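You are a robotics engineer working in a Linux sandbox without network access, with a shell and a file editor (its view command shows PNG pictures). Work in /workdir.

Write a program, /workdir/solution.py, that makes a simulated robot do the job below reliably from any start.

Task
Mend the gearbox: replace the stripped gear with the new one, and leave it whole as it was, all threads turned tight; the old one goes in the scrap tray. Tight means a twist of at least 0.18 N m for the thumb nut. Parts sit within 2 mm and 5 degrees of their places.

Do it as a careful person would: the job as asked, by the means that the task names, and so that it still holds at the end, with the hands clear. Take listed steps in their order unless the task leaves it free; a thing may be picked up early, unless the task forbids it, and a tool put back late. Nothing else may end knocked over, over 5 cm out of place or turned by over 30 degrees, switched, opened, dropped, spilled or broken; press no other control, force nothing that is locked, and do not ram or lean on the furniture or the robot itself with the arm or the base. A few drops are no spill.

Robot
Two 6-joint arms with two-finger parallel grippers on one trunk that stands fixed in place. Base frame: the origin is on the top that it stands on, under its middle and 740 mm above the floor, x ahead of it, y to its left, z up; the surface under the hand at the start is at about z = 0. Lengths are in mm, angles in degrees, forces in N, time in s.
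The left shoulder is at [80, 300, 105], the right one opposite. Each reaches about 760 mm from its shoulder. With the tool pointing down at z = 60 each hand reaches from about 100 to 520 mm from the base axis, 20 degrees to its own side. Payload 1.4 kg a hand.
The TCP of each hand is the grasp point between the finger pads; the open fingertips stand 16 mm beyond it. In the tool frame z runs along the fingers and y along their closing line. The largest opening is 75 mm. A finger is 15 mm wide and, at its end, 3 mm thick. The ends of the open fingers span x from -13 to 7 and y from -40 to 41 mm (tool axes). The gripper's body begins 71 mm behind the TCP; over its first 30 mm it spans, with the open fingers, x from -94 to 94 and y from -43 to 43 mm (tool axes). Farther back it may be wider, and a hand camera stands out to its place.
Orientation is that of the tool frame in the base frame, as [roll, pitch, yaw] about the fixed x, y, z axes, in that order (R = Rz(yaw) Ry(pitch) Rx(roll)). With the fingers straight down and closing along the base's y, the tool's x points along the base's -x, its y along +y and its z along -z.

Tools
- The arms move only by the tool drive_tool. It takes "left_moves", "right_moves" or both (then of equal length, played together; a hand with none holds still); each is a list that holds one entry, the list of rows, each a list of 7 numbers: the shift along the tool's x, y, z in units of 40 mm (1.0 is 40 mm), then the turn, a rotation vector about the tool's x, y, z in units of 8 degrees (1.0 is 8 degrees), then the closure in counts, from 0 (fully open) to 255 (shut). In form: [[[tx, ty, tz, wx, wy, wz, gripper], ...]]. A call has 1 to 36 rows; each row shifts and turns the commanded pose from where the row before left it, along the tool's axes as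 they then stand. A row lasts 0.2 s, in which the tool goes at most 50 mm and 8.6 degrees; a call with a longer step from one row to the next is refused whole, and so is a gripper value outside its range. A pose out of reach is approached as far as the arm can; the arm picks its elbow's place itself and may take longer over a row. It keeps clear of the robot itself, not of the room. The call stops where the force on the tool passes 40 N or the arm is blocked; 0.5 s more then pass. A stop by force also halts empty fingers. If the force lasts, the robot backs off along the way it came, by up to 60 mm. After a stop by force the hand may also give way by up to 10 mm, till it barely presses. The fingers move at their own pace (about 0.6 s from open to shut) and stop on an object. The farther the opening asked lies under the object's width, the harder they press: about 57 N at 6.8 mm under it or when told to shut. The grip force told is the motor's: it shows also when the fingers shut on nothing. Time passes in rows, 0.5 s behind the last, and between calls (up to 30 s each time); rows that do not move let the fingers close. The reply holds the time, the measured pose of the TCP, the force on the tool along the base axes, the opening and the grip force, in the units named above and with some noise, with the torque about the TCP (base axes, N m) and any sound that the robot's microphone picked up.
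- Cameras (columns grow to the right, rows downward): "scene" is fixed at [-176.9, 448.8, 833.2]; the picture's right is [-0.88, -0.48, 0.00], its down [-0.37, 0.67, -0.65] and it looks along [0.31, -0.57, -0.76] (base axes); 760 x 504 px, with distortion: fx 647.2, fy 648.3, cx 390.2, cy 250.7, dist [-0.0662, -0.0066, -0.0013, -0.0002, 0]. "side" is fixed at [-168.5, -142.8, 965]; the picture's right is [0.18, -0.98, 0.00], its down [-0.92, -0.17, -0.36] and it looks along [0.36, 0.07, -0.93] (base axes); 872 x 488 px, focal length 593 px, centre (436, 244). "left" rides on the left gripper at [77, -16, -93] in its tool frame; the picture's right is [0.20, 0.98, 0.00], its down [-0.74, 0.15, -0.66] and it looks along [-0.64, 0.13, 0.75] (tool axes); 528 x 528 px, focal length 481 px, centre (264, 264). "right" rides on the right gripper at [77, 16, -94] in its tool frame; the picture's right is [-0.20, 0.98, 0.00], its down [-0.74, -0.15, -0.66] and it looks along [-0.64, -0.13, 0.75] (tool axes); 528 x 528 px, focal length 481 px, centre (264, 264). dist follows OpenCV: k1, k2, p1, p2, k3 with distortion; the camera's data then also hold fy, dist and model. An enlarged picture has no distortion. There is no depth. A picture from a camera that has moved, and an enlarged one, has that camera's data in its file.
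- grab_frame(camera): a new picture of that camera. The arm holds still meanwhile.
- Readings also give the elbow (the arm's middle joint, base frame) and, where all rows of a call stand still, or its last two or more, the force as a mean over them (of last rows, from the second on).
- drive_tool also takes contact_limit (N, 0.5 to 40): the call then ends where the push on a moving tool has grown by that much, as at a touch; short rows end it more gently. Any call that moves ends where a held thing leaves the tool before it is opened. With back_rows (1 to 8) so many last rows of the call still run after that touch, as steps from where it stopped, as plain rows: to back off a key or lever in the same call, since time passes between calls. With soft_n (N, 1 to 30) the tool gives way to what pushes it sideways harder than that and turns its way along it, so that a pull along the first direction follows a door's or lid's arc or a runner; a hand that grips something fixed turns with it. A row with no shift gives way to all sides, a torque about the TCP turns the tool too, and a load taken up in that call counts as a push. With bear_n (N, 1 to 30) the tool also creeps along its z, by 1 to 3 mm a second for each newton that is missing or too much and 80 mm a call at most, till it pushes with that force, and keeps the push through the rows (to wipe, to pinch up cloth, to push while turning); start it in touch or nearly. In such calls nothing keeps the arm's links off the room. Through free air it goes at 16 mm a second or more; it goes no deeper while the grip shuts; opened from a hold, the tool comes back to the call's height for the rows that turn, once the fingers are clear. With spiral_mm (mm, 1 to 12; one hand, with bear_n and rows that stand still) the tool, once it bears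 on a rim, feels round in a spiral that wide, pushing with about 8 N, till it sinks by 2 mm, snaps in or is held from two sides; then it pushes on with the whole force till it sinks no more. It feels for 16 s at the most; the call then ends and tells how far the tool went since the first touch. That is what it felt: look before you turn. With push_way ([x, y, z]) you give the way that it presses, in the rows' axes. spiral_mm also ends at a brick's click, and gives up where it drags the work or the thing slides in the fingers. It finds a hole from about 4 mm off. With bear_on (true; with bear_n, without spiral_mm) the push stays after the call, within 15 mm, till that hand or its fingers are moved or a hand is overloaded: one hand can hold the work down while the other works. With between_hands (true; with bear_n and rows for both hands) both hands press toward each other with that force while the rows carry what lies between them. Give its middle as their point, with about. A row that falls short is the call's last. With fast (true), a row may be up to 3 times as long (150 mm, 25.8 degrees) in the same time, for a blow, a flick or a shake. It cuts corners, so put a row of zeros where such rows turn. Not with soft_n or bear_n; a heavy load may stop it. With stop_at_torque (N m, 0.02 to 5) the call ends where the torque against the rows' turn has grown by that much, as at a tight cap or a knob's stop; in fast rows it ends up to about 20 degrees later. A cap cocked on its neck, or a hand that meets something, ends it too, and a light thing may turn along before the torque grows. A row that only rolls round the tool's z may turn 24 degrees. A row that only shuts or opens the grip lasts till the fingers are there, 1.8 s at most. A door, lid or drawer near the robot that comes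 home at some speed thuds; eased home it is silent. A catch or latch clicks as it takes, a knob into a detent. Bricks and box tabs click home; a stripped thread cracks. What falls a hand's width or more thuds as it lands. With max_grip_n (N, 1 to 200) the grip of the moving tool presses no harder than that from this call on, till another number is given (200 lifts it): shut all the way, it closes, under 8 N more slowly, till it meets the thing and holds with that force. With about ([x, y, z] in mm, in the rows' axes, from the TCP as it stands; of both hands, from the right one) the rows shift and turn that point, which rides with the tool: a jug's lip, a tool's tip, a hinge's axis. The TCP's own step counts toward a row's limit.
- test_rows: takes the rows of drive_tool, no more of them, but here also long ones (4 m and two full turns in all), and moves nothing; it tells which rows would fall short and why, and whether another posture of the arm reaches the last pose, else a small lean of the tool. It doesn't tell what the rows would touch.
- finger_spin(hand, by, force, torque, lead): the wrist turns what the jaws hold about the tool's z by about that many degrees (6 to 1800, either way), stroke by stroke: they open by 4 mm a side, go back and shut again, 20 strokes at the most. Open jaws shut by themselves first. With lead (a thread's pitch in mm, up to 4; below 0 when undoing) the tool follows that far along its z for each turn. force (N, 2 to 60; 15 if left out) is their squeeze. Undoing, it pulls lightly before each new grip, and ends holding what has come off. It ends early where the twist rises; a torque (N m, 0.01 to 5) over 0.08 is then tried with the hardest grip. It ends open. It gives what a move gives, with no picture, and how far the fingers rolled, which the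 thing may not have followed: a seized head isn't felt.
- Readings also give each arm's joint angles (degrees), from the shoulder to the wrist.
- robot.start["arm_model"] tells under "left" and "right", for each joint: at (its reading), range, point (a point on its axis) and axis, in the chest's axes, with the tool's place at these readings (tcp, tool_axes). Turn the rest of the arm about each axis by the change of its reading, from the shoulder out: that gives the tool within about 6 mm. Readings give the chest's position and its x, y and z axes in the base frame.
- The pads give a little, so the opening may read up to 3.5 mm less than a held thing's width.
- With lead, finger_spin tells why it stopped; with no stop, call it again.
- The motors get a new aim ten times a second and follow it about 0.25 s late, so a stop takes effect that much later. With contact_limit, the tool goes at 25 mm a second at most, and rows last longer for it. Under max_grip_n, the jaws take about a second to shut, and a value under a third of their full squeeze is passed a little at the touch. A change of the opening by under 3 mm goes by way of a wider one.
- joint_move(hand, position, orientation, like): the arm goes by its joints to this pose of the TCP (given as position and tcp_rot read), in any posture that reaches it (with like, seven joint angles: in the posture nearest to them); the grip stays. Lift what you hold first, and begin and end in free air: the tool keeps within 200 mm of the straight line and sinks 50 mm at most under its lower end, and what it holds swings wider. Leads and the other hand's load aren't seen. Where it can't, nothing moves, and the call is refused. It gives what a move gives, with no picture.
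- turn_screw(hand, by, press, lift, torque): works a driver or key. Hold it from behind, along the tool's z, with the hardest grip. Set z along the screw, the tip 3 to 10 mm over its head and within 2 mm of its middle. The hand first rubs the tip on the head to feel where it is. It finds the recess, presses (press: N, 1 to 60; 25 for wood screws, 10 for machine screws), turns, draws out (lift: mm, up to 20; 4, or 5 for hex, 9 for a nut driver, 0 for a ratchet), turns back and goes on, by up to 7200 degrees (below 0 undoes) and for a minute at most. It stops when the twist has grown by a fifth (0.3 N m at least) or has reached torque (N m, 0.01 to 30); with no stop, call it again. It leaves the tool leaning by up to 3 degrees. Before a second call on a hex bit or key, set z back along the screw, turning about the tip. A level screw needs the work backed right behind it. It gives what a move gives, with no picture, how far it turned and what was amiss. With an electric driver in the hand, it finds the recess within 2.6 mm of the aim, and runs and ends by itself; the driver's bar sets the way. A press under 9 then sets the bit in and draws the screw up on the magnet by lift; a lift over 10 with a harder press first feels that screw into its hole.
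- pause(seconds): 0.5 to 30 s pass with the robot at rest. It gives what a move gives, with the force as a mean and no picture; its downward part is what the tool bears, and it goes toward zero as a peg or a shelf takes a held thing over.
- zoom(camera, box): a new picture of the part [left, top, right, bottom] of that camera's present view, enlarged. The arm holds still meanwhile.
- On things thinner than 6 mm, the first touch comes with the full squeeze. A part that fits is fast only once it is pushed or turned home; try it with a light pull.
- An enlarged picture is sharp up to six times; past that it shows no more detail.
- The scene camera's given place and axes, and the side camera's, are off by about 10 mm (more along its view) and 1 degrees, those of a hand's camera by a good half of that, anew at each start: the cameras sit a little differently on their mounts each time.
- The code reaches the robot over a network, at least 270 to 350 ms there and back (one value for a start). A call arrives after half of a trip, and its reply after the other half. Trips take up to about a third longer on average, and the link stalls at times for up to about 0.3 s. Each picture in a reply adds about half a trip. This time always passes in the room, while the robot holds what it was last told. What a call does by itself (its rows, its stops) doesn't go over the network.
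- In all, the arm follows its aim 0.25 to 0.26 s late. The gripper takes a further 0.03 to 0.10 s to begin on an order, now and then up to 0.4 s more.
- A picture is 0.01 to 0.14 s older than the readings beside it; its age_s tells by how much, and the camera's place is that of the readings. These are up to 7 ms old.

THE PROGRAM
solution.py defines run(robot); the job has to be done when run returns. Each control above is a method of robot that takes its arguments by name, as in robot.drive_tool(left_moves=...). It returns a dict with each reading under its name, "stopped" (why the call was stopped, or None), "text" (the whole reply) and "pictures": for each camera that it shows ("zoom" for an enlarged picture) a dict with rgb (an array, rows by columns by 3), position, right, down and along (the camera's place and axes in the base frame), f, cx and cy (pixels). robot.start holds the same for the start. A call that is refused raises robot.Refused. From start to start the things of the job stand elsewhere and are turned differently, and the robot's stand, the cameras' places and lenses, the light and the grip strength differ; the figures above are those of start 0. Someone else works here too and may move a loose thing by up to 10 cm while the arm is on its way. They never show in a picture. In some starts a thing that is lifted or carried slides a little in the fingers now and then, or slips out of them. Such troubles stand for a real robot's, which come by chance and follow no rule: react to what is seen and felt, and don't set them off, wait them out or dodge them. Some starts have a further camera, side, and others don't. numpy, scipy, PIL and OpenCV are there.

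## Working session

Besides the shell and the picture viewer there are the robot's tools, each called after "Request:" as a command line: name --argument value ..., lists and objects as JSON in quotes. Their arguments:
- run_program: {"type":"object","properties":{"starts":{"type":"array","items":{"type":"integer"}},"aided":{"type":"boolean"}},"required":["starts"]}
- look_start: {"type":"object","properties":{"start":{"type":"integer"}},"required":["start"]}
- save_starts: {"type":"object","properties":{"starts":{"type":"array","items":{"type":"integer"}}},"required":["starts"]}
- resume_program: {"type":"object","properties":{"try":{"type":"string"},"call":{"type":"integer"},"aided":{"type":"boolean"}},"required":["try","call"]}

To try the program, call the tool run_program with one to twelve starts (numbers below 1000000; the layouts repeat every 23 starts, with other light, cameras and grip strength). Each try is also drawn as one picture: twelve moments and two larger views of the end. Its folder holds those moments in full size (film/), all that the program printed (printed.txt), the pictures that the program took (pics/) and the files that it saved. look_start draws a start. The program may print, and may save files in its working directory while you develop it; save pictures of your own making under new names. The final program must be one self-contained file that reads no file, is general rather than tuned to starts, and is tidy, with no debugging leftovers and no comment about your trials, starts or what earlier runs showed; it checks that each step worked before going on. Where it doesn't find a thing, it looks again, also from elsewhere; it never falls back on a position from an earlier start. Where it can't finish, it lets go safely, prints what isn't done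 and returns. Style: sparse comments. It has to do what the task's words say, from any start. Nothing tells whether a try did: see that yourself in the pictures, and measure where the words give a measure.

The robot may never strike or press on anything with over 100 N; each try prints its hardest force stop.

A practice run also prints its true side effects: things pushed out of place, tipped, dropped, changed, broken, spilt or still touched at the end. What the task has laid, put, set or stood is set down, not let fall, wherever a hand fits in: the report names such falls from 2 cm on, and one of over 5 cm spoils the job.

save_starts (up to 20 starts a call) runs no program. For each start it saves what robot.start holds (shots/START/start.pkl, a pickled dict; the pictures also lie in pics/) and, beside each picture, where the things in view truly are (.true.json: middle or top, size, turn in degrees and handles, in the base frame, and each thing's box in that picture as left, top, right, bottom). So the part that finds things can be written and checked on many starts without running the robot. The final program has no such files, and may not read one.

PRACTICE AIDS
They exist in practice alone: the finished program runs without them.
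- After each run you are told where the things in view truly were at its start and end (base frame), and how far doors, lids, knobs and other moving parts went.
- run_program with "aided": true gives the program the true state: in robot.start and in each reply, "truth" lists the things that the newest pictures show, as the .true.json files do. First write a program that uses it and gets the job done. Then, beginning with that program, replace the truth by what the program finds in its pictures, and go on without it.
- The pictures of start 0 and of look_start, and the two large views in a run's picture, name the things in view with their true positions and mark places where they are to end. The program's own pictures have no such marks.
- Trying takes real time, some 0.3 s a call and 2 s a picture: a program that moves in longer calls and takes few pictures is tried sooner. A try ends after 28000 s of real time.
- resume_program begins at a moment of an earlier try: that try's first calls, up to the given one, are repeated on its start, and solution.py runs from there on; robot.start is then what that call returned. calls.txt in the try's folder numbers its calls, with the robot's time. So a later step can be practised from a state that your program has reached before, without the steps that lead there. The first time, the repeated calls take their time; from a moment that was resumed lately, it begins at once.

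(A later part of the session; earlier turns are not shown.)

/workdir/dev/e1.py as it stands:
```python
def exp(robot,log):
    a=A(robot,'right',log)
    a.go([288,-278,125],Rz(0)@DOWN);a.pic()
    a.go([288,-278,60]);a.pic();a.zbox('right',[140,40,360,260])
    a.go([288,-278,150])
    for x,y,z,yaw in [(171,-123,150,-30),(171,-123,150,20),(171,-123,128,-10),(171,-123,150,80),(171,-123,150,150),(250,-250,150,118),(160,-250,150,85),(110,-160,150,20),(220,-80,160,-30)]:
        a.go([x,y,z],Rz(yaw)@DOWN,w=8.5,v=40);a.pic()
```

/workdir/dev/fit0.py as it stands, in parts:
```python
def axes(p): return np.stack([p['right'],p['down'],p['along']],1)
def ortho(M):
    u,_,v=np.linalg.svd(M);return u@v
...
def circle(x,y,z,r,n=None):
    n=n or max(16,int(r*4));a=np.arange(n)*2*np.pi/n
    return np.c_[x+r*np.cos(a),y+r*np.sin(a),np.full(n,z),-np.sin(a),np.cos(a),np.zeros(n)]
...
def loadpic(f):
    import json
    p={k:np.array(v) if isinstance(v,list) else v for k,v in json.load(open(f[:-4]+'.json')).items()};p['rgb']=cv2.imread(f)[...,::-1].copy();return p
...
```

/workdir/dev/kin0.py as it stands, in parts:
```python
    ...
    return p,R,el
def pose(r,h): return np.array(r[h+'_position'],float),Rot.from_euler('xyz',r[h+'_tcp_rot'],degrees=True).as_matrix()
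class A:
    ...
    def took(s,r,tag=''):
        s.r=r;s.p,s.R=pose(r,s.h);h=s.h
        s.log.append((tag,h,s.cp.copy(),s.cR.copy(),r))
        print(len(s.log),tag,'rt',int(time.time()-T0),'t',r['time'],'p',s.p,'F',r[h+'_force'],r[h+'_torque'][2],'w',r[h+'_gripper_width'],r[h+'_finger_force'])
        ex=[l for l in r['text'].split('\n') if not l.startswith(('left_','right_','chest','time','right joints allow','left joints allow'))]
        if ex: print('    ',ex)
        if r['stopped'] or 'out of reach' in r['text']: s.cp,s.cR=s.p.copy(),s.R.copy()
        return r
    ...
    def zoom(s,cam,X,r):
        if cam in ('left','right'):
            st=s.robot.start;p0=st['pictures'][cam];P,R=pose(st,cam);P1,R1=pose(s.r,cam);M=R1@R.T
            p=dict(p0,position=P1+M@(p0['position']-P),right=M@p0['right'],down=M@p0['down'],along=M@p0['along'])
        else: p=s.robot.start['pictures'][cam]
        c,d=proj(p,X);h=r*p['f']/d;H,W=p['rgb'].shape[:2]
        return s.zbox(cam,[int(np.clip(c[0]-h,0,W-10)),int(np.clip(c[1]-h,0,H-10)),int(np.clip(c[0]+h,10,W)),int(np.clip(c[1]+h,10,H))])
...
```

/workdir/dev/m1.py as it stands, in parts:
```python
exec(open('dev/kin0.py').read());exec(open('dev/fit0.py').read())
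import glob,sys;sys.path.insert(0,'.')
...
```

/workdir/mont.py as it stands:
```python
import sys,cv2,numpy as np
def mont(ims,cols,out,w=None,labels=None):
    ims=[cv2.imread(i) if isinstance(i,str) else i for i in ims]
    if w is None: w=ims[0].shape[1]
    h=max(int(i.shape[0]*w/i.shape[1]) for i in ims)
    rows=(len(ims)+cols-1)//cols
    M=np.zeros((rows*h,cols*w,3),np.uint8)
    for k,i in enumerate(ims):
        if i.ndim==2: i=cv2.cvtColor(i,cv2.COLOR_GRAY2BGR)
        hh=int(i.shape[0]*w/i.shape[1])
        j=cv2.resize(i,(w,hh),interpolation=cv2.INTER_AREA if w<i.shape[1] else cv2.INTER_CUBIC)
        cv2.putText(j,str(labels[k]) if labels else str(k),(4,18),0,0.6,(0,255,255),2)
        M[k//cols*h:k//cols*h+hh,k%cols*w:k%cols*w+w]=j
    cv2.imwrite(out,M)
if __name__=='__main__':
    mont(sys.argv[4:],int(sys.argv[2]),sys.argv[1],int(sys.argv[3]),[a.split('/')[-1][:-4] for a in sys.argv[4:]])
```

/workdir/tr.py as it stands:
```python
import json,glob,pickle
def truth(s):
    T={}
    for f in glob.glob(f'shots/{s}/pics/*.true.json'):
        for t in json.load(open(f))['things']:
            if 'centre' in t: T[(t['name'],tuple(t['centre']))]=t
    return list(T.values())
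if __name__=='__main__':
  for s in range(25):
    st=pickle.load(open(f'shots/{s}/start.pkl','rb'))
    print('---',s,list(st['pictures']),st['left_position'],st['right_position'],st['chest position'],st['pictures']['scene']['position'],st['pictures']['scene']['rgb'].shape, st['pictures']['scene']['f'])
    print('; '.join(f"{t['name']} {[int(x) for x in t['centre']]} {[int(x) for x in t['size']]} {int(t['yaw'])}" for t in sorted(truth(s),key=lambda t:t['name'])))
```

Request:
run_program --starts '[32,55,78,101,124,147]'

```text
start 32: the program ran to its end; ended at 30 s after 24 calls; force stops 0; side effects: none; picture: runs/011_start32/film.png
truly, at the start (base frame, mm): wrist gearbox middle [171.0, -123.0, 46.0], turned -101.0 degrees; steel pinion middle [178.0, -89.0, 56.0], turned -86.0 degrees; output gear middle [162.0, -168.0, 56.0], turned -92.0 degrees; new gear middle [288.0, -278.0, 10.0], turned -74.0 degrees; clear cover middle [171.0, -123.0, 76.0], turned -101.0 degrees; thumb nut middle [171.0, -123.0, 93.0], turned -101.0 degrees; stripped gear middle [171.0, -123.0, 56.0], turned -101.0 degrees; scrap tray top [210.0, 130.0, 4.0], turned -90.0 degrees; lid middle [525.0, 190.0, 153.0], turned -80.0 degrees; penetrating oil can middle [525.0, 190.0, 81.0], turned -80.0 degrees; leaflet middle [520.0, -168.0, 133.0], turned -89.0 degrees; spacer sleeve middle [260.0, 240.0, 15.0], turned -80.0 degrees; scrap tray middle [210.0, 130.0, 15.0], turned -90.0 degrees; parts bin middle [525.0, -560.0, 63.0], turned -90.0 degrees; parts bin middle [525.0, 680.0, 63.0], turned -93.0 degrees
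truly, at the end (base frame, mm): wrist gearbox middle [171.0, -123.0, 46.0], turned -101.0 degrees; steel pinion middle [178.0, -89.0, 56.0], turned -86.0 degrees; output gear middle [162.0, -168.0, 56.0], turned -92.0 degrees; new gear middle [288.0, -278.0, 10.0], turned -74.0 degrees; clear cover middle [171.0, -123.0, 76.0], turned -101.0 degrees; thumb nut middle [171.0, -123.0, 93.0], turned -101.0 degrees; stripped gear middle [171.0, -123.0, 56.0], turned -101.0 degrees; scrap tray top [210.0, 130.0, 4.0], turned -90.0 degrees; lid middle [525.0, 190.0, 153.0], turned -80.0 degrees; penetrating oil can middle [525.0, 190.0, 81.0], turned -80.0 degrees; spacer sleeve middle [260.0, 240.0, 15.0], turned -80.0 degrees; scrap tray middle [210.0, 130.0, 15.0], turned -90.0 degrees; leaflet middle [520.0, -168.0, 133.0], turned -89.0 degrees; parts bin middle [525.0, 680.0, 63.0], turned -93.0 degrees
 rt 5 t 3.6 p [ 288.1 -277.2   60.7] F [-0.5, 0.2, 0.3] -0.01 w 75.1 0.1
6  rt 11 t 6.1 p [ 287.3 -278.   149.1] F [0.1, -0.7, -0.7] -0.02 w 75.1 0.0
7  rt 13 t 7.9 p [ 171.1 -121.5  148.7] F [0.3, 0.7, 0.2] 0.03 w 75.1 0.0
9  rt 17 t 10.5 p [ 171.3 -122.9  149.7] F [-0.3, -0.1, 0.9] -0.02 w 75.1 0.0
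11  rt 20 t 12.7 p [ 171.8 -122.7  127.7] F [0.6, 1.1, 0.1] 0.03 w 75.1 0.0
13  rt 26 t 16.2 p [ 172.4 -122.2  149.8] F [0.3, -0.2, 0.2] 0.01 w 75.1 0.1
15  rt 29 t 19.4 p [ 171.9 -122.2  149.7] F [0.4, 1.1, 0.9] -0.01 w 75.1 0.0
17  rt 33 t 21.5 p [ 250.7 -250.   148.7] F [-0.5, 0.5, -1.3] 0.0 w 75.1 0.1
19  rt 36 t 23.7 p [ 169.1 -248.7  149.4] F [-1.1, -0.5, -0.2] 0.0 w 75.1 0.1
     ['right hand out of reach, approached as far as the arm can: row 4 (row 4: joint 4 at its end (1 is at the shoulder); short by 8.0 mm and 3.0 degrees)']
21  rt 40 t 26.7 p [ 109.  -160.8  149.4] F [-0.2, -0.5, -0.5] 0.0 w 75.1 0.1
23  rt 44 t 29.2 p [219.4 -80.7 159.1] F [0.3, -0.2, -1.1] -0.01 w 75.1 0.0

start 55: the program ran to its end; ended at 30 s after 24 calls; force stops 0; side effects: none; picture: runs/011_start55/film.png
truly, at the start (base frame, mm): wrist gearbox middle [171.0, -123.0, 46.0], turned -101.0 degrees; steel pinion middle [178.0, -89.0, 56.0], turned -86.0 degrees; output gear middle [162.0, -168.0, 56.0], turned -92.0 degrees; new gear middle [288.0, -278.0, 10.0], turned -74.0 degrees; clear cover middle [171.0, -123.0, 76.0], turned -101.0 degrees; thumb nut middle [171.0, -123.0, 93.0], turned -101.0 degrees; stripped gear middle [171.0, -123.0, 56.0], turned -101.0 degrees; scrap tray top [210.0, 130.0, 4.0], turned -90.0 degrees; lid middle [525.0, 190.0, 153.0], turned -80.0 degrees; penetrating oil can middle [525.0, 190.0, 81.0], turned -80.0 degrees; leaflet middle [520.0, -168.0, 133.0], turned -89.0 degrees; spacer sleeve middle [260.0, 240.0, 15.0], turned -80.0 degrees; scrap tray middle [210.0, 130.0, 15.0], turned -90.0 degrees; parts bin middle [525.0, -560.0, 63.0], turned -90.0 degrees; parts bin middle [525.0, 680.0, 63.0], turned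 -93.0 degrees
truly, at the end (base frame, mm): wrist gearbox middle [171.0, -123.0, 46.0], turned -101.0 degrees; steel pinion middle [178.0, -89.0, 56.0], turned -86.0 degrees; output gear middle [162.0, -168.0, 56.0], turned -92.0 degrees; new gear middle [342.0, -266.0, 10.0], turned -74.0 degrees; clear cover middle [171.0, -123.0, 76.0], turned -101.0 degrees; thumb nut middle [171.0, -123.0, 93.0], turned -101.0 degrees; stripped gear middle [171.0, -123.0, 56.0], turned -101.0 degrees; scrap tray top [210.0, 130.0, 4.0], turned -90.0 degrees; lid middle [525.0, 190.0, 153.0], turned -80.0 degrees; penetrating oil can middle [525.0, 190.0, 81.0], turned -80.0 degrees; spacer sleeve middle [260.0, 240.0, 15.0], turned -80.0 degrees; scrap tray middle [210.0, 130.0, 15.0], turned -90.0 degrees; leaflet middle [520.0, -168.0, 133.0], turned -89.0 degrees; parts bin middle [525.0, 680.0, 63.0], turned -93.0 degrees
1  rt 1 t 1.5 p [ 288.2 -278.2  124.4] F [-0.7, 0.0, 0.1] 0.01 w 75.0 0.2
3  rt 5 t 3.5 p [ 287.7 -277.9   60.6] F [0.1, -0.2, 0.7] 0.01 w 75.0 0.0
6  rt 10 t 6.1 p [ 286.9 -277.4  149. ] F [-1.2, -0.1, -1.1] 0.0 w 75.0 0.1
7  rt 13 t 8.0 p [ 172.3 -121.9  149.3] F [-0.3, 0.0, -0.9] 0.02 w 75.0 0.0
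9  rt 16 t 10.6 p [ 171.  -123.1  149.6] F [-0.7, -0.9, -1.2] 0.0 w 75.0 0.0
11  rt 19 t 12.8 p [ 171.5 -122.3  127.6] F [-0.3, 1.1, 1.1] -0.01 w 75.0 0.1
13  rt 25 t 16.3 p [ 171.9 -122.1  148.9] F [0.1, 0.5, 0.9] 0.01 w 75.0 0.1
15  rt 29 t 19.5 p [ 171.8 -121.9  149.6] F [0.0, 1.0, 0.1] 0.02 w 75.0 0.0
17  rt 33 t 21.8 p [ 249.1 -250.5  150.1] F [-1.1, -0.1, -1.0] 0.0 w 75.0 0.1
19  rt 36 t 24.0 p [ 161.3 -248.3  147.9] F [0.7, 0.4, 0.4] 0.01 w 75.0 0.0
21  rt 39 t 27.1 p [ 109.5 -160.6  149.6] F [-0.5, -0.1, -0.8] 0.0 w 75.0 0.0
23  rt 43 t 29.6 p [219.9 -80.2 159.9] F [-0.8, -1.2, -0.9] 0.01 w 75.0 0.2

start 78: the program ran to its end; ended at 30 s after 24 calls; force stops 0; side effects: none; picture: runs/011_start78/film.png
truly, at the start (base frame, mm): wrist gearbox middle [171.0, -123.0, 46.0], turned -101.0 degrees; steel pinion middle [178.0, -89.0, 56.0], turned -86.0 degrees; output gear middle [162.0, -168.0, 56.0], turned -92.0 degrees; new gear middle [288.0, -278.0, 10.0], turned -74.0 degrees; clear cover middle [171.0, -123.0, 76.0], turned -101.0 degrees; thumb nut middle [171.0, -123.0, 93.0], turned -101.0 degrees; stripped gear middle [171.0, -123.0, 56.0], turned -101.0 degrees; scrap tray top [210.0, 130.0, 4.0], turned -90.0 degrees; lid middle [525.0, 190.0, 153.0], turned -80.0 degrees; penetrating oil can middle [525.0, 190.0, 81.0], turned -80.0 degrees; leaflet middle [520.0, -168.0, 133.0], turned -89.0 degrees; spacer sleeve middle [260.0, 240.0, 15.0], turned -80.0 degrees; scrap tray middle [210.0, 130.0, 15.0], turned -90.0 degrees; parts bin middle [525.0, -560.0, 63.0], turned -90.0 degrees
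truly, at the end (base frame, mm): wrist gearbox middle [171.0, -123.0, 46.0], turned -101.0 degrees; steel pinion middle [178.0, -89.0, 56.0], turned -86.0 degrees; output gear middle [162.0, -168.0, 56.0], turned -92.0 degrees; new gear middle [288.0, -278.0, 10.0], turned -74.0 degrees; clear cover middle [171.0, -123.0, 76.0], turned -101.0 degrees; thumb nut middle [171.0, -123.0, 93.0], turned -101.0 degrees; stripped gear middle [171.0, -123.0, 56.0], turned -101.0 degrees; scrap tray top [210.0, 130.0, 4.0], turned -90.0 degrees; lid middle [525.0, 190.0, 153.0], turned -80.0 degrees; penetrating oil can middle [525.0, 190.0, 81.0], turned -80.0 degrees; spacer sleeve middle [260.0, 240.0, 15.0], turned -80.0 degrees; scrap tray middle [210.0, 130.0, 15.0], turned -90.0 degrees; leaflet middle [520.0, -168.0, 133.0], turned -89.0 degrees
t 4 t 3.4 p [ 291.4 -278.8   58.6] F [0.8, 0.6, 1.0] 0.0 w 75.1 0.0
6  rt 9 t 5.7 p [ 288.2 -278.8  150.1] F [-1.0, -0.3, -0.2] 0.0 w 75.1 0.1
7  rt 12 t 7.5 p [ 171.5 -125.4  152. ] F [-0.6, -0.7, -0.6] 0.05 w 75.1 0.0
9  rt 15 t 10.2 p [ 171.2 -123.4  149.5] F [0.5, -0.1, -0.2] -0.02 w 75.1 0.0
11  rt 18 t 12.2 p [ 171.6 -123.8  127.1] F [1.7, 0.8, 1.4] 0.03 w 75.1 0.1
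13  rt 23 t 15.7 p [ 171.4 -122.5  149.4] F [-0.1, -0.6, -1.2] -0.02 w 75.1 0.0
15  rt 27 t 18.9 p [ 171.4 -122.5  149.8] F [0.0, 0.0, -0.4] 0.0 w 75.1 0.1
17  rt 31 t 21.1 p [ 249.6 -250.5  151.5] F [1.0, -0.2, 0.4] 0.0 w 75.1 0.1
19  rt 34 t 23.2 p [ 175.8 -249.8  151. ] F [0.4, -0.5, -0.1] -0.03 w 75.1 0.1
     ['right hand out of reach, approached as far as the arm can: row 4 (row 4: joint 4 at its end (1 is at the shoulder); short by 14.0 mm and 5.0 degrees)']
21  rt 38 t 26.5 p [ 107.8 -159.4  148.1] F [0.9, -0.2, 0.5] -0.02 w 75.1 0.1
23  rt 41 t 29.0 p [220.2 -80.  156.3] F [-0.8, -1.2, -1.0] -0.03 w 75.1 0.0

start 101: the program ran to its end; ended at 31 s after 24 calls; force stops 0; side effects: none; picture: runs/011_start101/film.png
truly, at the start (base frame, mm): wrist gearbox middle [171.0, -123.0, 46.0], turned -101.0 degrees; steel pinion middle [178.0, -89.0, 56.0], turned -86.0 degrees; output gear middle [162.0, -168.0, 56.0], turned -92.0 degrees; new gear middle [288.0, -278.0, 10.0], turned -74.0 degrees; clear cover middle [171.0, -123.0, 76.0], turned -101.0 degrees; thumb nut middle [171.0, -123.0, 93.0], turned -101.0 degrees; stripped gear middle [171.0, -123.0, 56.0], turned -101.0 degrees; scrap tray top [210.0, 130.0, 4.0], turned -90.0 degrees; lid middle [525.0, 190.0, 153.0], turned -80.0 degrees; penetrating oil can middle [525.0, 190.0, 81.0], turned -80.0 degrees; leaflet middle [520.0, -168.0, 133.0], turned -89.0 degrees; spacer sleeve middle [260.0, 240.0, 15.0], turned -80.0 degrees; scrap tray middle [210.0, 130.0, 15.0], turned -90.0 degrees; parts bin middle [525.0, -560.0, 63.0], turned -90.0 degrees; parts bin middle [525.0, 680.0, 63.0], turned -93.0 degrees
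truly, at the end (base frame, mm): wrist gearbox middle [171.0, -123.0, 46.0], turned -101.0 degrees; steel pinion middle [178.0, -89.0, 56.0], turned -86.0 degrees; output gear middle [162.0, -168.0, 56.0], turned -92.0 degrees; new gear middle [256.0, -346.0, 10.0], turned -75.0 degrees; clear cover middle [171.0, -123.0, 76.0], turned -101.0 degrees; thumb nut middle [171.0, -123.0, 93.0], turned -101.0 degrees; stripped gear middle [171.0, -123.0, 56.0], turned -101.0 degrees; scrap tray top [210.0, 130.0, 4.0], turned -90.0 degrees; lid middle [525.0, 190.0, 153.0], turned -80.0 degrees; penetrating oil can middle [525.0, 190.0, 81.0], turned -80.0 degrees; spacer sleeve middle [260.0, 240.0, 15.0], turned -80.0 degrees; scrap tray middle [210.0, 130.0, 15.0], turned -90.0 degrees; leaflet middle [520.0, -168.0, 133.0], turned -89.0 degrees; parts bin middle [525.0, 680.0, 63.0], turned -93.0 degrees
5 t 3.6 p [ 286.6 -276.7   62.1] F [0.9, 0.2, 1.3] 0.02 w 75.0 0.0
6  rt 12 t 6.2 p [ 287.  -275.8  148.4] F [-0.3, -0.9, -0.8] -0.01 w 75.0 0.2
7  rt 14 t 8.1 p [ 172.2 -123.4  151.6] F [1.5, -0.2, 1.1] 0.0 w 75.0 0.1
9  rt 17 t 10.7 p [ 170.8 -124.1  149.7] F [-0.1, -1.0, -1.0] -0.01 w 75.0 0.1
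11  rt 20 t 12.9 p [ 170.7 -122.9  127.1] F [0.3, 0.4, -0.2] 0.03 w 75.0 0.0
13  rt 26 t 16.5 p [ 170.6 -122.5  148.4] F [-0.2, -1.1, -0.5] -0.01 w 75.0 0.1
15  rt 30 t 19.8 p [ 172.1 -122.5  149.5] F [-0.1, 0.9, 0.6] 0.03 w 75.0 0.1
17  rt 33 t 22.1 p [ 250.6 -251.4  149. ] F [-0.1, -0.5, -0.7] 0.04 w 75.0 0.1
19  rt 36 t 24.3 p [ 169.4 -250.5  148.8] F [1.0, 0.1, -0.9] 0.05 w 75.0 0.1
     ['right hand out of reach, approached as far as the arm can: row 4 (row 4: joint 4 at its end (1 is at the shoulder); short by 8.0 mm and 3.0 degrees)']
21  rt 40 t 27.2 p [ 111.5 -159.2  151.4] F [-0.4, 0.8, 0.9] 0.01 w 75.0 0.0
23  rt 44 t 30.0 p [218.3 -80.4 161.7] F [-1.0, -1.0, -0.1] 0.01 w 75.0 0.0

start 124: the program ran to its end; ended at 30 s after 24 calls; force stops 0; side effects: none; picture: runs/011_start124/film.png
truly, at the start (base frame, mm): wrist gearbox middle [171.0, -123.0, 46.0], turned -101.0 degrees; steel pinion middle [178.0, -89.0, 56.0], turned -86.0 degrees; output gear middle [162.0, -168.0, 56.0], turned -92.0 degrees; new gear middle [288.0, -278.0, 10.0], turned -74.0 degrees; clear cover middle [171.0, -123.0, 76.0], turned -101.0 degrees; thumb nut middle [171.0, -123.0, 93.0], turned -101.0 degrees; stripped gear middle [171.0, -123.0, 56.0], turned -101.0 degrees; scrap tray top [210.0, 130.0, 4.0], turned -90.0 degrees; lid middle [525.0, 190.0, 153.0], turned -80.0 degrees; penetrating oil can middle [525.0, 190.0, 81.0], turned -80.0 degrees; leaflet middle [520.0, -168.0, 133.0], turned -89.0 degrees; spacer sleeve middle [260.0, 240.0, 15.0], turned -80.0 degrees; scrap tray middle [210.0, 130.0, 15.0], turned -90.0 degrees; parts bin middle [525.0, -560.0, 63.0], turned -90.0 degrees; parts bin middle [525.0, 680.0, 63.0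], turned -93.0 degrees
truly, at the end (base frame, mm): wrist gearbox middle [171.0, -123.0, 46.0], turned -101.0 degrees; steel pinion middle [178.0, -89.0, 56.0], turned -86.0 degrees; output gear middle [162.0, -168.0, 56.0], turned -92.0 degrees; new gear middle [288.0, -278.0, 10.0], turned -74.0 degrees; clear cover middle [171.0, -123.0, 76.0], turned -101.0 degrees; thumb nut middle [171.0, -123.0, 93.0], turned -101.0 degrees; stripped gear middle [171.0, -123.0, 56.0], turned -101.0 degrees; scrap tray top [210.0, 130.0, 4.0], turned -90.0 degrees; lid middle [525.0, 190.0, 153.0], turned -80.0 degrees; penetrating oil can middle [525.0, 190.0, 81.0], turned -80.0 degrees; spacer sleeve middle [260.0, 240.0, 15.0], turned -80.0 degrees; scrap tray middle [210.0, 130.0, 15.0], turned -90.0 degrees; leaflet middle [520.0, -168.0, 133.0], turned -89.0 degrees; parts bin middle [525.0, 680.0, 63.0], turned -93.0 degrees
 rt 4 t 3.5 p [ 286.9 -276.7   59.6] F [0.7, 0.0, 1.3] 0.0 w 74.8 0.1
6  rt 8 t 6.0 p [ 286.8 -278.9  147.3] F [-0.9, 0.1, -0.6] 0.03 w 74.8 0.0
7  rt 10 t 7.8 p [ 170.6 -124.8  153. ] F [0.0, 0.3, -0.2] 0.01 w 74.8 0.2
9  rt 13 t 10.3 p [ 171.2 -123.7  150.9] F [0.1, -0.3, -0.9] 0.0 w 74.8 0.1
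11  rt 16 t 12.5 p [ 170.9 -122.3  128.1] F [0.5, 0.5, 1.2] 0.03 w 74.8 0.0
13  rt 20 t 16.0 p [ 171.  -122.1  150. ] F [0.7, -0.3, -0.3] -0.01 w 74.8 0.1
15  rt 23 t 19.1 p [ 171.8 -122.5  150.7] F [0.6, 1.1, 1.3] 0.02 w 74.8 0.0
17  rt 26 t 21.3 p [ 248.5 -248.1  149. ] F [-1.2, -0.1, -0.9] -0.01 w 74.8 0.0
19  rt 29 t 23.5 p [ 167.  -247.7  149.1] F [0.1, -0.3, 0.3] -0.05 w 74.8 0.1
     ['right hand out of reach, approached as far as the arm can: row 4 (row 4: joint 4 at its end (1 is at the shoulder); short by 8.0 mm and 3.0 degrees)']
21  rt 32 t 26.4 p [ 111.8 -161.5  149.9] F [-0.3, -0.6, -1.2] -0.03 w 74.8 0.1
23  rt 35 t 28.9 p [221.7 -80.  157.4] F [-0.5, -0.4, -0.1] 0.03 w 74.8 0.0

start 147: the program ran to its end; ended at 29 s after 24 calls; force stops 0; side effects: none; picture: runs/011_start147/film.png
truly, at the start (base frame, mm): wrist gearbox middle [171.0, -123.0, 46.0], turned -101.0 degrees; steel pinion middle [178.0, -89.0, 56.0], turned -86.0 degrees; output gear middle [162.0, -168.0, 56.0], turned -92.0 degrees; new gear middle [288.0, -278.0, 10.0], turned -74.0 degrees; clear cover middle [171.0, -123.0, 76.0], turned -101.0 degrees; thumb nut middle [171.0, -123.0, 93.0], turned -101.0 degrees; stripped gear middle [171.0, -123.0, 56.0], turned -101.0 degrees; scrap tray top [210.0, 130.0, 4.0], turned -90.0 degrees; lid middle [525.0, 190.0, 153.0], turned -80.0 degrees; penetrating oil can middle [525.0, 190.0, 81.0], turned -80.0 degrees; leaflet middle [520.0, -168.0, 133.0], turned -89.0 degrees; spacer sleeve middle [260.0, 240.0, 15.0], turned -80.0 degrees; scrap tray middle [210.0, 130.0, 15.0], turned -90.0 degrees; parts bin middle [525.0, -560.0, 63.0], turned -90.0 degrees; parts bin middle [525.0, 680.0, 63.0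], turned -93.0 degrees
truly, at the end (base frame, mm): wrist gearbox middle [171.0, -123.0, 46.0], turned -101.0 degrees; steel pinion middle [178.0, -89.0, 56.0], turned -86.0 degrees; output gear middle [162.0, -168.0, 56.0], turned -92.0 degrees; new gear middle [235.0, -304.0, 10.0], turned -80.0 degrees; clear cover middle [171.0, -123.0, 76.0], turned -101.0 degrees; thumb nut middle [171.0, -123.0, 93.0], turned -101.0 degrees; stripped gear middle [171.0, -123.0, 56.0], turned -101.0 degrees; scrap tray top [210.0, 130.0, 4.0], turned -90.0 degrees; lid middle [525.0, 190.0, 153.0], turned -80.0 degrees; penetrating oil can middle [525.0, 190.0, 81.0], turned -80.0 degrees; spacer sleeve middle [260.0, 240.0, 15.0], turned -80.0 degrees; scrap tray middle [210.0, 130.0, 15.0], turned -90.0 degrees; leaflet middle [520.0, -168.0, 133.0], turned -89.0 degrees; parts bin middle [525.0, 680.0, 63.0], turned -93.0 degrees
1  rt 1 t 1.5 p [ 288.9 -279.   123.7] F [0.9, -0.9, 1.4] 0.03 w 75.0 0.2
3  rt 4 t 3.4 p [ 288.6 -279.1   61. ] F [-0.9, -0.4, 0.8] -0.02 w 75.0 0.1
6  rt 8 t 5.7 p [ 287.  -279.1  149.9] F [-0.6, 0.4, -0.9] 0.04 w 75.0 0.1
7  rt 10 t 7.5 p [ 171.6 -122.3  147.7] F [0.1, -0.3, -1.0] 0.01 w 75.0 0.0
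9  rt 13 t 9.9 p [ 171.3 -123.2  149.2] F [-0.3, -0.4, -1.1] 0.01 w 75.0 0.1
11  rt 16 t 11.9 p [ 171.5 -122.8  127.2] F [0.2, -0.4, 0.1] 0.01 w 75.0 0.2
13  rt 20 t 15.4 p [ 171.6 -123.7  148.1] F [0.0, 0.2, -0.6] -0.01 w 75.0 0.0
15  rt 24 t 18.5 p [ 171.3 -122.4  149.6] F [0.3, -0.3, 1.1] 0.01 w 75.0 0.0
17  rt 27 t 20.6 p [ 250.9 -250.   148.3] F [-0.6, -0.4, 0.7] -0.02 w 75.0 0.1
19  rt 29 t 22.6 p [ 161.8 -249.5  146.9] F [0.4, 0.0, 0.8] 0.01 w 75.0 0.0
21  rt 33 t 25.6 p [ 109.9 -159.6  150.3] F [-0.7, 0.2, -1.2] 0.0 w 75.0 0.0
23  rt 36 t 28.0 p [220.1 -79.  159.5] F [1.2, -0.1, -0.4] -0.01 w 75.0 0.0
```

```bash
cd /workdir; for d in runs/01[1-6]*; do grep '[^ ]' $d/printed.txt | tail -1; grep -h "reach\|stopped" $d/printed.txt | cut -c1-250; done
```

```text
23  rt 44 t 30.0 p [218.3 -80.4 161.7] F [-1.0, -1.0, -0.1] 0.01 w 75.0 0.0
     ['right hand out of reach, approached as far as the arm can: row 4 (row 4: joint 4 at its end (1 is at the shoulder); short by 8.0 mm and 3.0 degrees)']
23  rt 35 t 28.9 p [221.7 -80.  157.4] F [-0.5, -0.4, -0.1] 0.03 w 74.8 0.0
     ['right hand out of reach, approached as far as the arm can: row 4 (row 4: joint 4 at its end (1 is at the shoulder); short by 8.0 mm and 3.0 degrees)']
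23  rt 36 t 28.0 p [220.1 -79.  159.5] F [1.2, -0.1, -0.4] -0.01 w 75.0 0.0
23  rt 44 t 29.2 p [219.4 -80.7 159.1] F [0.3, -0.2, -1.1] -0.01 w 75.1 0.0
     ['right hand out of reach, approached as far as the arm can: row 4 (row 4: joint 4 at its end (1 is at the shoulder); short by 8.0 mm and 3.0 degrees)']
23  rt 43 t 29.6 p [219.9 -80.2 159.9] F [-0.8, -1.2, -0.9] 0.01 w 75.0 0.2
23  rt 41 t 29.0 p [220.2 -80.  156.3] F [-0.8, -1.2, -1.0] -0.03 w 75.1 0.0
     ['right hand out of reach, approached as far as the arm can: row 4 (row 4: joint 4 at its end (1 is at the shoulder); short by 14.0 mm and 5.0 degrees)']
```

```bash
cd /workdir; cat > dev/m2.py <<'E'
exec(open('dev/kin0.py').read());exec(open('dev/fit0.py').read())
import glob,sys;sys.path.insert(0,'.')
from mont import mont
np.set_printoptions(precision=4)
for h in ('left','right'):
    Rs=[];ts=[]
    for s in range(40):
        st=pickle.load(open(f'shots/{s}/start.pkl','rb'));P,R=pose(st,h);c=st['pictures'][h]
        Rs.append(R.T@axes(c));ts.append(R.T@(c['position']-P))
    print(h,np.mean(ts,0),np.std(ts,0));print(ortho(np.mean(Rs,0)).T,np.std(Rs,0).max())
p=loadpic('runs/006_start9/pics/002_right.png')
ims=[]
for x0,y0 in((60,220),(380,175)):
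    im=cv2.resize(p['rgb'][y0:y0+110,x0:x0+110,::-1],None,fx=6,fy=6,interpolation=cv2.INTER_CUBIC)
    for k in range(0,110,10):
        cv2.putText(im,str(x0+k),(k*6,10),0,.35,(0,0,255));cv2.putText(im,str(y0+k),(0,k*6),0,.35,(0,0,255))
        for j in range(0,110,10): cv2.circle(im,(k*6,j*6),1,(0,0,255),-1)
    ims.append(im)
mont(ims,2,'v/a.png',labels=['',''])
E
python3 dev/m2.py
```

```text
left [ 77.4346 -15.9388 -92.6653] [0.6386 0.6862 0.1789]
[[ 0.2028  0.9792  0.    ]
 [-0.7385  0.153  -0.6567]
 [-0.643   0.1332  0.7542]] 0.0010963112704362038
right [ 77.4785  16.0212 -92.9847] [0.3866 0.3648 0.282 ]
[[-0.2027  0.9792  0.0002]
 [-0.7386 -0.1528 -0.6566]
 [-0.6429 -0.1332  0.7543]] 0.0009409468038567177
```

View /workdir/v/a.png

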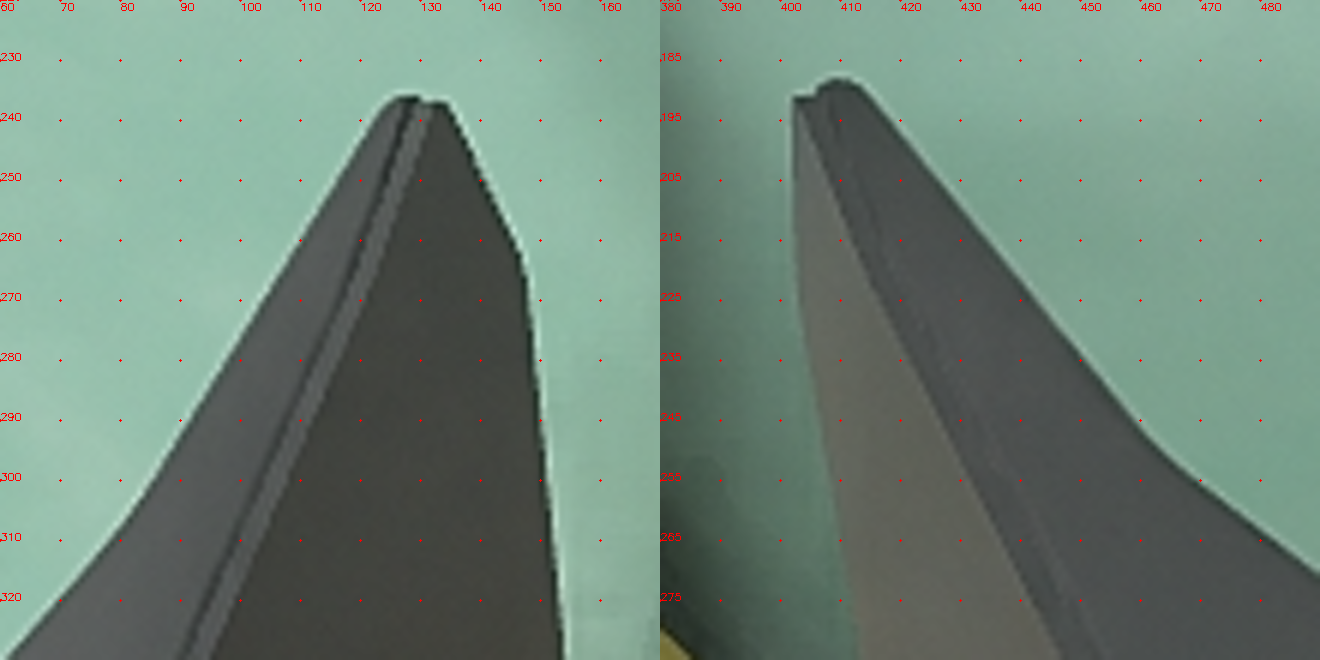

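```bash
cd /workdir; mkdir -p src; cat > src/a_geom.py <<'E'
"""Mend the gearbox: swap the stripped gear for the new one and close the box again.

Lengths are in mm, angles in degrees, poses are 4 x 4 matrices in the base frame.
Every part's frame has its origin in the middle of its underside, with z up.
"""
from functools import cached_property
from itertools import product

import cv2
import numpy as np
from numpy.linalg import inv, norm
from scipy.optimize import least_squares
from scipy.spatial.transform import Rotation


class Trouble(Exception):
    """A step did not work."""


class Slipped(Trouble):
    """The part is no longer in the fingers."""


# ---------------------------------------------------------------- poses

def frame(axes=np.eye(3), at=(0, 0, 0)):
    pose = np.eye(4)
    pose[:3, :3], pose[:3, 3] = axes, at
    return pose


def shift(x=0.0, y=0.0, z=0.0):
    return frame(at=(x, y, z))


def turn(x=0.0, y=0.0, z=0.0):
    return frame(cv2.Rodrigues(np.radians([float(x), y, z]))[0])


def twist(pose):
    """The shift and the rotation vector of a pose."""
    return np.r_[pose[:3, 3], Rotation.from_matrix(pose[:3, :3]).as_rotvec(degrees=True)]


def untwist(six):
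    return shift(*six[:3]) @ turn(*six[3:])


def put(pose, points):
    return np.asarray(points, float) @ pose[:3, :3].T + pose[:3, 3]


def blend(a, b, share):
    return a @ untwist(share * twist(inv(a) @ b))


def wrap(angle, period=360.0):
    return (angle + period / 2) % period - period / 2


def bearing(vector):
    return np.degrees(np.arctan2(vector[1], vector[0]))


def yaw_of(pose):
    return bearing((pose[0, 0] + pose[1, 1], pose[1, 0] - pose[0, 1]))


def tilt_of(pose):
    return np.degrees(np.arccos(np.clip(pose[2, 2], -1, 1)))


def flat(x, y, yaw=0.0, z=0.0):
    return shift(x, y, z) @ turn(z=yaw)


DOWN = turn(y=180)


E
cat > src/c_vision.py <<'E'
# ---------------------------------------------------------------- pictures

class View:
    """A picture, its camera's pose, and the known things that may block the sight."""

    def __init__(self, picture, pose=None, blockers=()):
        self.rgb = np.ascontiguousarray(picture["rgb"], np.uint8)
        self.f = float(picture["f"])
        self.centre = np.array([picture["cx"], picture["cy"]]) - 0.5
        self.size = np.array(self.rgb.shape[1::-1])
        if picture.get("dist") is not None:
            lens = np.array([[self.f, 0, self.centre[0]], [0, self.f, self.centre[1]], [0, 0, 1]])
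            real = lens.copy()
            real[1, 1] = picture.get("fy", self.f)
            self.rgb = cv2.undistort(self.rgb, real, np.array(picture["dist"], float), None, lens)
        self.pose = camera_pose(picture) if pose is None else pose
        self.blockers = list(blockers)

    def project(self, points):
        local = put(inv(self.pose), points)
        return self.centre + self.f * local[..., :2] / np.maximum(local[..., 2:], 1.0)

    def scale(self, point):
        """Pixels per mm at a point."""
        return self.f / max(put(inv(self.pose), point)[2], 1.0)

    def on_plane(self, pixel, height):
        ray = self.pose[:3, :3] @ np.r_[(pixel - self.centre) / self.f, 1]
        return self.pose[:3, 3] + ray * (height - self.pose[2, 3]) / min(ray[2], -1e-3)

    def frames(self, pixels, border=0):
        return ((pixels >= border) & (pixels <= self.size - 1 - border)).all(-1)

    def sees(self, points, blockers=()):
        seen = self.frames(self.project(points), 2)
        rays = self.pose[:3, 3] - points
        rays /= norm(rays, axis=1, keepdims=True)
        steps = np.r_[0.4, 1:30:1.2, 30:130:2.5]
        marched = points[:, None] + rays[:, None] * steps[:, None]
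        for shape, pose in [*self.blockers, *blockers]:
            seen &= ~shape.inside(put(inv(pose), marched)).any(1)
        return seen

    def sample(self, image, pixels, how=cv2.INTER_LINEAR):
        grid = np.asarray(pixels, np.float32)
        if grid.ndim == 2:
            return self.sample(image, grid[:, None], how)[:, 0]
        return cv2.remap(image, grid, None, how)

    @cached_property
    def hsv(self):
        return cv2.cvtColor(cv2.GaussianBlur(self.rgb, (0, 0), 0.7), cv2.COLOR_RGB2HSV)

    @cached_property
    def slopes(self):
        smooth = cv2.GaussianBlur(self.rgb.astype(np.float32), (0, 0), 0.7)
        return [cv2.Scharr(smooth, cv2.CV_32F, *way, scale=1 / 32) for way in ((1, 0), (0, 1))]

    @cached_property
    def grain(self):
        return float(np.percentile(norm(self.slopes[0][::3, ::3], axis=2), 45))

    def strength(self, across, along, faint):
        """0 to 1: how surely there is an edge, from the squared slopes across and along it."""
        floor = faint ** 2 + (2.5 * self.grain) ** 2
        return across / (across + floor) * (across / (across + along + 1e-6)) ** 4

    def edge_maps(self, step, faint):
        """Coarse, widened maps of the edges that run in each of eight directions."""
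        gx, gy = self.slopes
        xx, xy, yy = (gx * gx).sum(2), (gx * gy).sum(2), (gy * gy).sum(2)
        maps = []
        for angle in np.arange(8) * np.pi / 8:
            c, s = float(np.cos(angle)), float(np.sin(angle))
            across = c * c * xx + 2 * c * s * xy + s * s * yy
            edge = cv2.blur(self.strength(across, xx + yy - across, faint), (3, 3))
            edge = cv2.dilate(edge, np.ones((step | 1,) * 2, np.uint8))[::step, ::step]
            maps.append(cv2.GaussianBlur(edge, (0, 0), 0.7) - 0.6 * cv2.blur(edge, (11, 11)))
        return np.array(maps)


def camera_pose(picture):
    u, _, v = np.linalg.svd(np.array([picture[k] for k in ("right", "down", "along")], float).T)
    return frame(u @ v, picture["position"])


def visible_edges(view, shape, pose):
    edges = shape.edges(put(inv(pose), view.pose[:3, 3]))
    return edges[view.sees(put(pose, edges[:, :3]), [(shape, pose)])]


def drawn(view, edges, pose):
    """Where edge samples fall in the picture, and their normals there."""
    pixels = view.project(put(pose, edges[:, :3]))
    along = view.project(put(pose, edges[:, :3] + 0.1 * edges[:, 3:])) - pixels
    along /= norm(along, axis=1, keepdims=True) + 1e-9
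    return pixels, along[:, ::-1] * (-1, 1)


def edge_peaks(view, pixels, normals, reach, faint):
    """Offsets along the normals, and how surely an edge lies at each."""
    offsets = np.arange(-reach - 0.5, reach + 0.6, 0.25 if reach < 6 else 0.5)
    grid = pixels[:, None] + normals[:, None] * offsets[:, None]
    gx, gy = (view.sample(g, grid, cv2.INTER_CUBIC) for g in view.slopes)
    nx, ny = normals[:, None, :1], normals[:, None, 1:]
    across, along = ((gx * nx + gy * ny) ** 2).sum(2), ((gx * ny - gy * nx) ** 2).sum(2)
    peak = (across[:, 1:-1] > across[:, 2:]) & (across[:, 1:-1] >= across[:, :-2])
    nearby = cv2.dilate(across.astype(np.float32), np.ones((1, 25 if reach < 6 else 13), np.uint8))
    sure = view.strength(across, along, faint) * np.minimum(1, 6 * across / (nearby + 1e-6))
    return offsets[1:-1], peak * sure[:, 1:-1]


def snap(view, shape, pose, prior, slack, reaches=(6, 4, 3, 3)):
    """Pull a shape's outline onto the picture's edges.

    Slack is how far the pose may stray from the prior, along and about its own axes.
    Gives the pose and the share of the outline that lies on edges.
    """
    pivot = shift(z=shape.middle)
    pose, prior = pose @ pivot, prior @ pivot
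    stiff = np.diag(1 / np.square(slack, dtype=float))
    for reach in reaches:
        edges = visible_edges(view, shape, pose @ inv(pivot)) - [0, 0, shape.middle, 0, 0, 0]
        if len(edges) < 25:
            return pose @ inv(pivot), 0.0
        pixels, normals = drawn(view, edges, pose)
        offsets, sure = edge_peaks(view, pixels, normals, reach, shape.faint)
        nudged = [view.project(put(pose @ untwist(e), edges[:, :3])) for e in 0.01 * np.eye(6)]
        jacobian = ((np.array(nudged) - pixels) * normals).sum(2).T / 0.01
        strayed, move = twist(inv(prior) @ pose), np.zeros(6)
        for blur in np.geomspace(0.4 * reach, max(0.7, 0.18 * reach), 6):
            weight = sure * np.exp(-0.5 * ((offsets - (jacobian @ move)[:, None]) / blur) ** 2)
            weight /= weight.sum(1, keepdims=True) + 0.15
            trust = 0.5 / blur ** 2
            move = np.linalg.solve(trust * (jacobian.T * weight.sum(1)) @ jacobian + stiff,
                                   trust * jacobian.T @ (weight @ offsets) - stiff @ strayed)
        pose = pose @ untwist(move)
    return pose @ inv(pivot), 1.15 * weight.sum() / (len(edges) + 10)


def search(view, shape, guesses, span, keep=3):
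    """Slide each guessed pose across the picture by up to span mm; gives the best few."""
    scale = view.scale(put(guesses[0], (0, 0, shape.middle)))
    step = int(np.clip(round(shape.detail * scale), 1, 6))
    reach = int(min(span * scale, 320) / step) + 1
    maps = np.pad(view.edge_maps(step, shape.faint), ((0, 0), (reach, reach + 1), (reach, reach + 1)))
    found = []
    for guess in guesses:
        edges = visible_edges(view, shape, guess)
        pixels, normals = drawn(view, edges, guess)
        ways = np.round(bearing(normals.T) / 22.5).astype(int) % 8
        votes = np.zeros((2 * reach + 1,) * 2, np.float32)
        for way, (u, v) in zip(ways, np.round(pixels / step).astype(int)):
            votes += maps[way, v:v + 2 * reach + 1, u:u + 2 * reach + 1]
        slide = (np.array(np.unravel_index(votes.argmax(), votes.shape))[::-1] - reach) * step
        middle = put(guess, (0, 0, shape.middle))
        moved = view.on_plane(view.project(middle) + slide, middle[2]) - middle
        found.append((votes.max() / (len(edges) + 40), shift(*moved) @ guess))
    return [pose for _, pose in sorted(found, key=lambda f: -f[0])[:keep]]


def locate(view, shape, guesses, span, slack, keep=3):
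    fits = [snap(view, shape, pose, pose, slack, (12, 8, 5, 3, 3))
            for pose in search(view, shape, guesses, span, keep)]
    return max(fits, key=lambda fit: fit[1])


E
cat > src/b_shapes.py <<'E'
# ---------------------------------------------------------------- shapes
# A shape gives samples of its edges (point and tangent) and tells which points are inside it.

def polyline(corners, spacing):
    corners = np.array(corners, float)
    samples = []
    for a, b in zip(corners, corners[1:]):
        count = max(1, round(norm(b - a) / spacing))
        points = a + (np.arange(count)[:, None] + 0.5) / count * (b - a)
        samples.append(np.c_[points, np.tile((b - a) / norm(b - a), (count, 1))])
    return np.vstack(samples)


def circle(radius, z, count, x=0.0, y=0.0):
    angle = (np.arange(count) + 0.5) * 2 * np.pi / count
    c, s = np.cos(angle), np.sin(angle)
    return np.c_[x + radius * c, y + radius * s, 0 * c + z, -s, c, 0 * c]


def flanks(eye, radius, low, high, spacing=1.5):
    """The two outlines of an upright cylinder."""
    half = np.arccos(min(1.0, radius / (norm(eye[:2]) + 1e-9)))
    angles = np.arctan2(eye[1], eye[0]) + np.array([half, -half])
    return np.vstack([polyline([(x, y, low), (x, y, high)], spacing)
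                      for x, y in radius * np.c_[np.cos(angles), np.sin(angles)]])


def rounded(a, b, radius, z, spacing=3.0):
    corners = circle(radius, z, 20)
    corners[:, :2] += np.sign(corners[:, :2]) * (a - radius, b - radius)
    long = [polyline([(radius - a, y, z), (a - radius, y, z)], spacing) for y in (b, -b)]
    short = [polyline([(x, radius - b, z), (x, b - radius, z)], spacing) for x in (a, -a)]
    return np.vstack([corners, *long, *short])


def in_cylinder(p, radius, low, high, x=0.0):
    return ((p[..., 0] - x) ** 2 + p[..., 1] ** 2 < radius ** 2) & (p[..., 2] > low) & (p[..., 2] < high)


def in_block(p, a, b, low, high):
    return (abs(p[..., 0]) < a) & (abs(p[..., 1]) < b) & (p[..., 2] > low) & (p[..., 2] < high)


E
cat > dev/lib.py <<'E'
import glob,sys,json,pickle,time,os
sys.path.insert(0,'/workdir')
for _f in sorted(glob.glob('/workdir/src/[a-y]_*.py')): exec(compile(open(_f).read(),_f,'exec'))
from mont import mont
from tr import truth
np.set_printoptions(precision=2,suppress=True,linewidth=200)
def loadpic(f):
    p={k:np.array(v) if isinstance(v,list) else v for k,v in json.load(open(f[:-4]+'.json')).items()};p['rgb']=cv2.imread(f)[...,::-1].copy();return p
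def start(s): return pickle.load(open(f'/workdir/shots/{s}/start.pkl','rb'))
def tool(r,h): return frame(Rotation.from_euler('xyz',r[h+'_tcp_rot'],degrees=True).as_matrix(),r[h+'_position'])
def MOUNT(h):
    s=1 if h=='right' else -1
    return camera_pose(dict(position=[77.45,16*s,-92.9],right=[-.2028*s,.9792,0],down=[-.7385,-.1529*s,-.6567],along=[-.643,-.1332*s,.7542]))
def over(view,items,k=2,crop=None):
    im=cv2.resize(view.rgb[...,::-1],None,fx=k,fy=k,interpolation=cv2.INTER_CUBIC);U=[]
    for shape,pose in items:
        e=visible_edges(view,shape,pose)
        for u in (view.project(put(pose,e[:,:3]))+.5)*k-.5:
            U.append(u);cv2.circle(im,(int(round(u[0]*8)),int(round(u[1]*8))),7,(255,0,255),-1,cv2.LINE_AA,3)
    if crop and U:
        U=np.array(U);c=(U.min(0)+U.max(0))/2;r=int((U.max(0)-U.min(0)).max()+2*crop);im=cv2.getRectSubPix(im,(r,r),tuple(c))
    return im
def bundle(views,poses,priors,slack,make,g,gs,iters=(4,3,3,3,3,3)):
    "joint fit of geometry g and poses; make(g,i) gives the shape"
    g=np.array(g,float);g0=g.copy();n=len(g)
    for reach in iters:
        H=np.diag(1/np.square(gs*np.ones(n)));b=-H@(g-g0);keep=[];sc=[]
        for i,v in enumerate(views):
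            sh=make(g,i);eye=put(inv(poses[i]),v.pose[:3,3]);E=sh.edges(eye);ok=v.sees(put(poses[i],E[:,:3]),[(sh,poses[i])]);E=E[ok]
            px,nr=drawn(v,E,poses[i]);off,sure=edge_peaks(v,px,nr,reach,sh.faint)
            w=sure*np.exp(-.5*(off/(reach*.35))**2);w/=w.sum(1,keepdims=True)+.15;W=w.sum(1);r=w@off;sc.append(W.mean())
            Jp=np.array([((v.project(put(poses[i]@untwist(e),E[:,:3]))-px)*nr).sum(1) for e in 1e-3*np.eye(6)]).T*1e3
            Jg=np.array([((v.project(put(poses[i],make(g+e,i).edges(eye)[ok,:3]))-px)*nr).sum(1) for e in 1e-6*np.eye(n)]).T*1e6
            S=np.diag(1/np.square(slack,dtype=float));A=(Jp.T*W)@Jp+S;B=(Jp.T*W)@Jg;a=Jp.T@r-S@twist(inv(priors[i])@poses[i])
            H+=(Jg.T*W)@Jg-B.T@inv(A)@B;b+=Jg.T@r-B.T@inv(A)@a;keep.append((A,B,a))
        dg=inv(H)@b;g+=dg
        for i,(A,B,a) in enumerate(keep): poses[i]=poses[i]@untwist(inv(A)@(a-B@dg))
    return g,np.sqrt(np.diag(inv(H))),np.array(sc)
E
cat > dev/m3.py <<'E'
exec(open('dev/lib.py').read())
class F:
    middle,faint,detail=0,5,.8
    def __init__(s,g,w): s.g,s.w=g,w
    def inside(s,p): return np.zeros(p.shape[:-1],bool)
    def edges(s,eye):
        g=s.g
        def L(a,b,n): return polyline([a,b],norm(np.subtract(a,b))/n)
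        e=np.vstack([L((g[0],g[1],-40),(g[2],g[3],-12),16),L((g[4],g[5],-5),(g[6],g[7],14),20),L((g[8],2.2,g[9]),(g[8],1.2,g[9]),3),L((2.5,g[15],g[10]),(-4.5,g[15],g[10]),10),L((g[11],g[14],14),(g[12],g[13],-30),36)])
        e[:,1]+=s.w/2
        return np.vstack([e,e*[1,-1,1,1,-1,1]])
g=[10,20,7,6.5,6.5,5,4.3,3,4,16,15.6,-6.5,-28,0,0,0]
# first shape from hand-picked points
p=loadpic('runs/006_start9/pics/002_right.png');v=View(p,DOWN@MOUNT('right'))
pts={'D':((134.3,237.3),(402,191.3)),'E':((147,263),(403,222)),'C':((124,238),(414,190)),'B':((82,304),(463,250))}
for k,(a,b) in pts.items():
    r=least_squares(lambda X:np.r_[v.project(put(DOWN,X*[1,-1,1]))+.5-a,v.project(put(DOWN,X))+.5-b],[0,37,0.]);print(k,r.x,r.fun)
views=[];ws=[]
for s in range(40):
    st=start(s)
    for h in('left','right'): views.append(View(st['pictures'][h],DOWN@MOUNT(h)));ws.append(st[h+'_gripper_width'])
for it in range(3):
    fits=[locate(v,F(g,75),[DOWN@shift(z=z) for z in(-12,-8,-4,0,4,8,12)],20,[5,5,5,.6,.6,.6],2) for v in views]
    sc=np.array([f[1] for f in fits]);ok=np.where(sc>np.percentile(sc,25))[0];print(np.percentile(sc,[0,10,25,50,100]))
    P=[fits[i][0] for i in ok]
    g,sd,sc=bundle([views[i] for i in ok],P,[DOWN]*len(ok),[4,4,4,.6,.6,.6],lambda g,i:F(g,75),g,np.array([3]*14+[.2,.2]),(12,8,6,4,3,3) if it==0 else (4,3,3,3))
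    print(g,'\n',sd,sc.mean())
T=np.array([twist(inv(DOWN)@p) for p in P]);print(T.mean(0),T.std(0),abs(T).max(0),np.std(ws))
mont([over(views[i],[(F(g,75),fits[i][0])],1) for i in np.argsort([f[1] for f in fits])[[0,1,2,40]]],4,'v/a.png',400)
E
time python3 dev/m3.py
```

```text
D [ 1.46 38.01 16.99] [-0.04 -0.24  0.04  0.23]
E [-9.01 38.15 17.32] [ 0.03  0.21 -0.03 -0.19]
C [ 1.47 41.13 17.03] [ 0.11  0.67 -0.1  -0.61]
B [ 2.17 45.62 -9.76] [ 0.31  2.03 -0.28 -1.83]
[0.18 0.4  0.43 0.46 0.56]
[ 13.51  12.72   8.27   5.61   6.1    5.99   5.17   3.09   5.56  15.03  15.18  -5.   -41.65   1.12  -0.42   0.06] 
 [0.57 0.38 0.53 0.29 0.52 0.23 0.51 0.21 0.65 0.83 0.58 0.78 0.86 0.17 0.14 0.13] 0.6521297486284766
[0.5  0.77 0.81 0.83 0.88]
[  6.23  18.52   5.93   7.15   5.61   6.07   5.57   2.71   5.8   15.17  15.8   -7.24 -46.45   1.54  -0.56  -0.18] 
 [0.59 0.47 0.53 0.36 0.52 0.23 0.51 0.21 0.66 0.84 0.56 0.79 0.84 0.16 0.14 0.13] 0.8445135401700813
[0.57 0.88 0.89 0.9  0.92]
[  6.26  19.     6.21   7.39   5.99   6.11   6.08   2.68   6.15  15.62  15.95  -6.71 -46.5    1.57  -0.69  -0.27] 
 [0.58 0.45 0.53 0.35 0.51 0.22 0.51 0.21 0.64 0.82 0.56 0.79 0.83 0.16 0.14 0.13] 0.8472841325535599
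[ 0.06 -0.07 -0.03  0.01 -0.   -0.07] [4.56 3.73 5.03 0.34 0.38 0.33] [12.42 11.19 11.4   0.82  0.99  0.92] 0.13962002005443033
real	0m18.823s
user	0m18.057s
sys	0m0.711s
```

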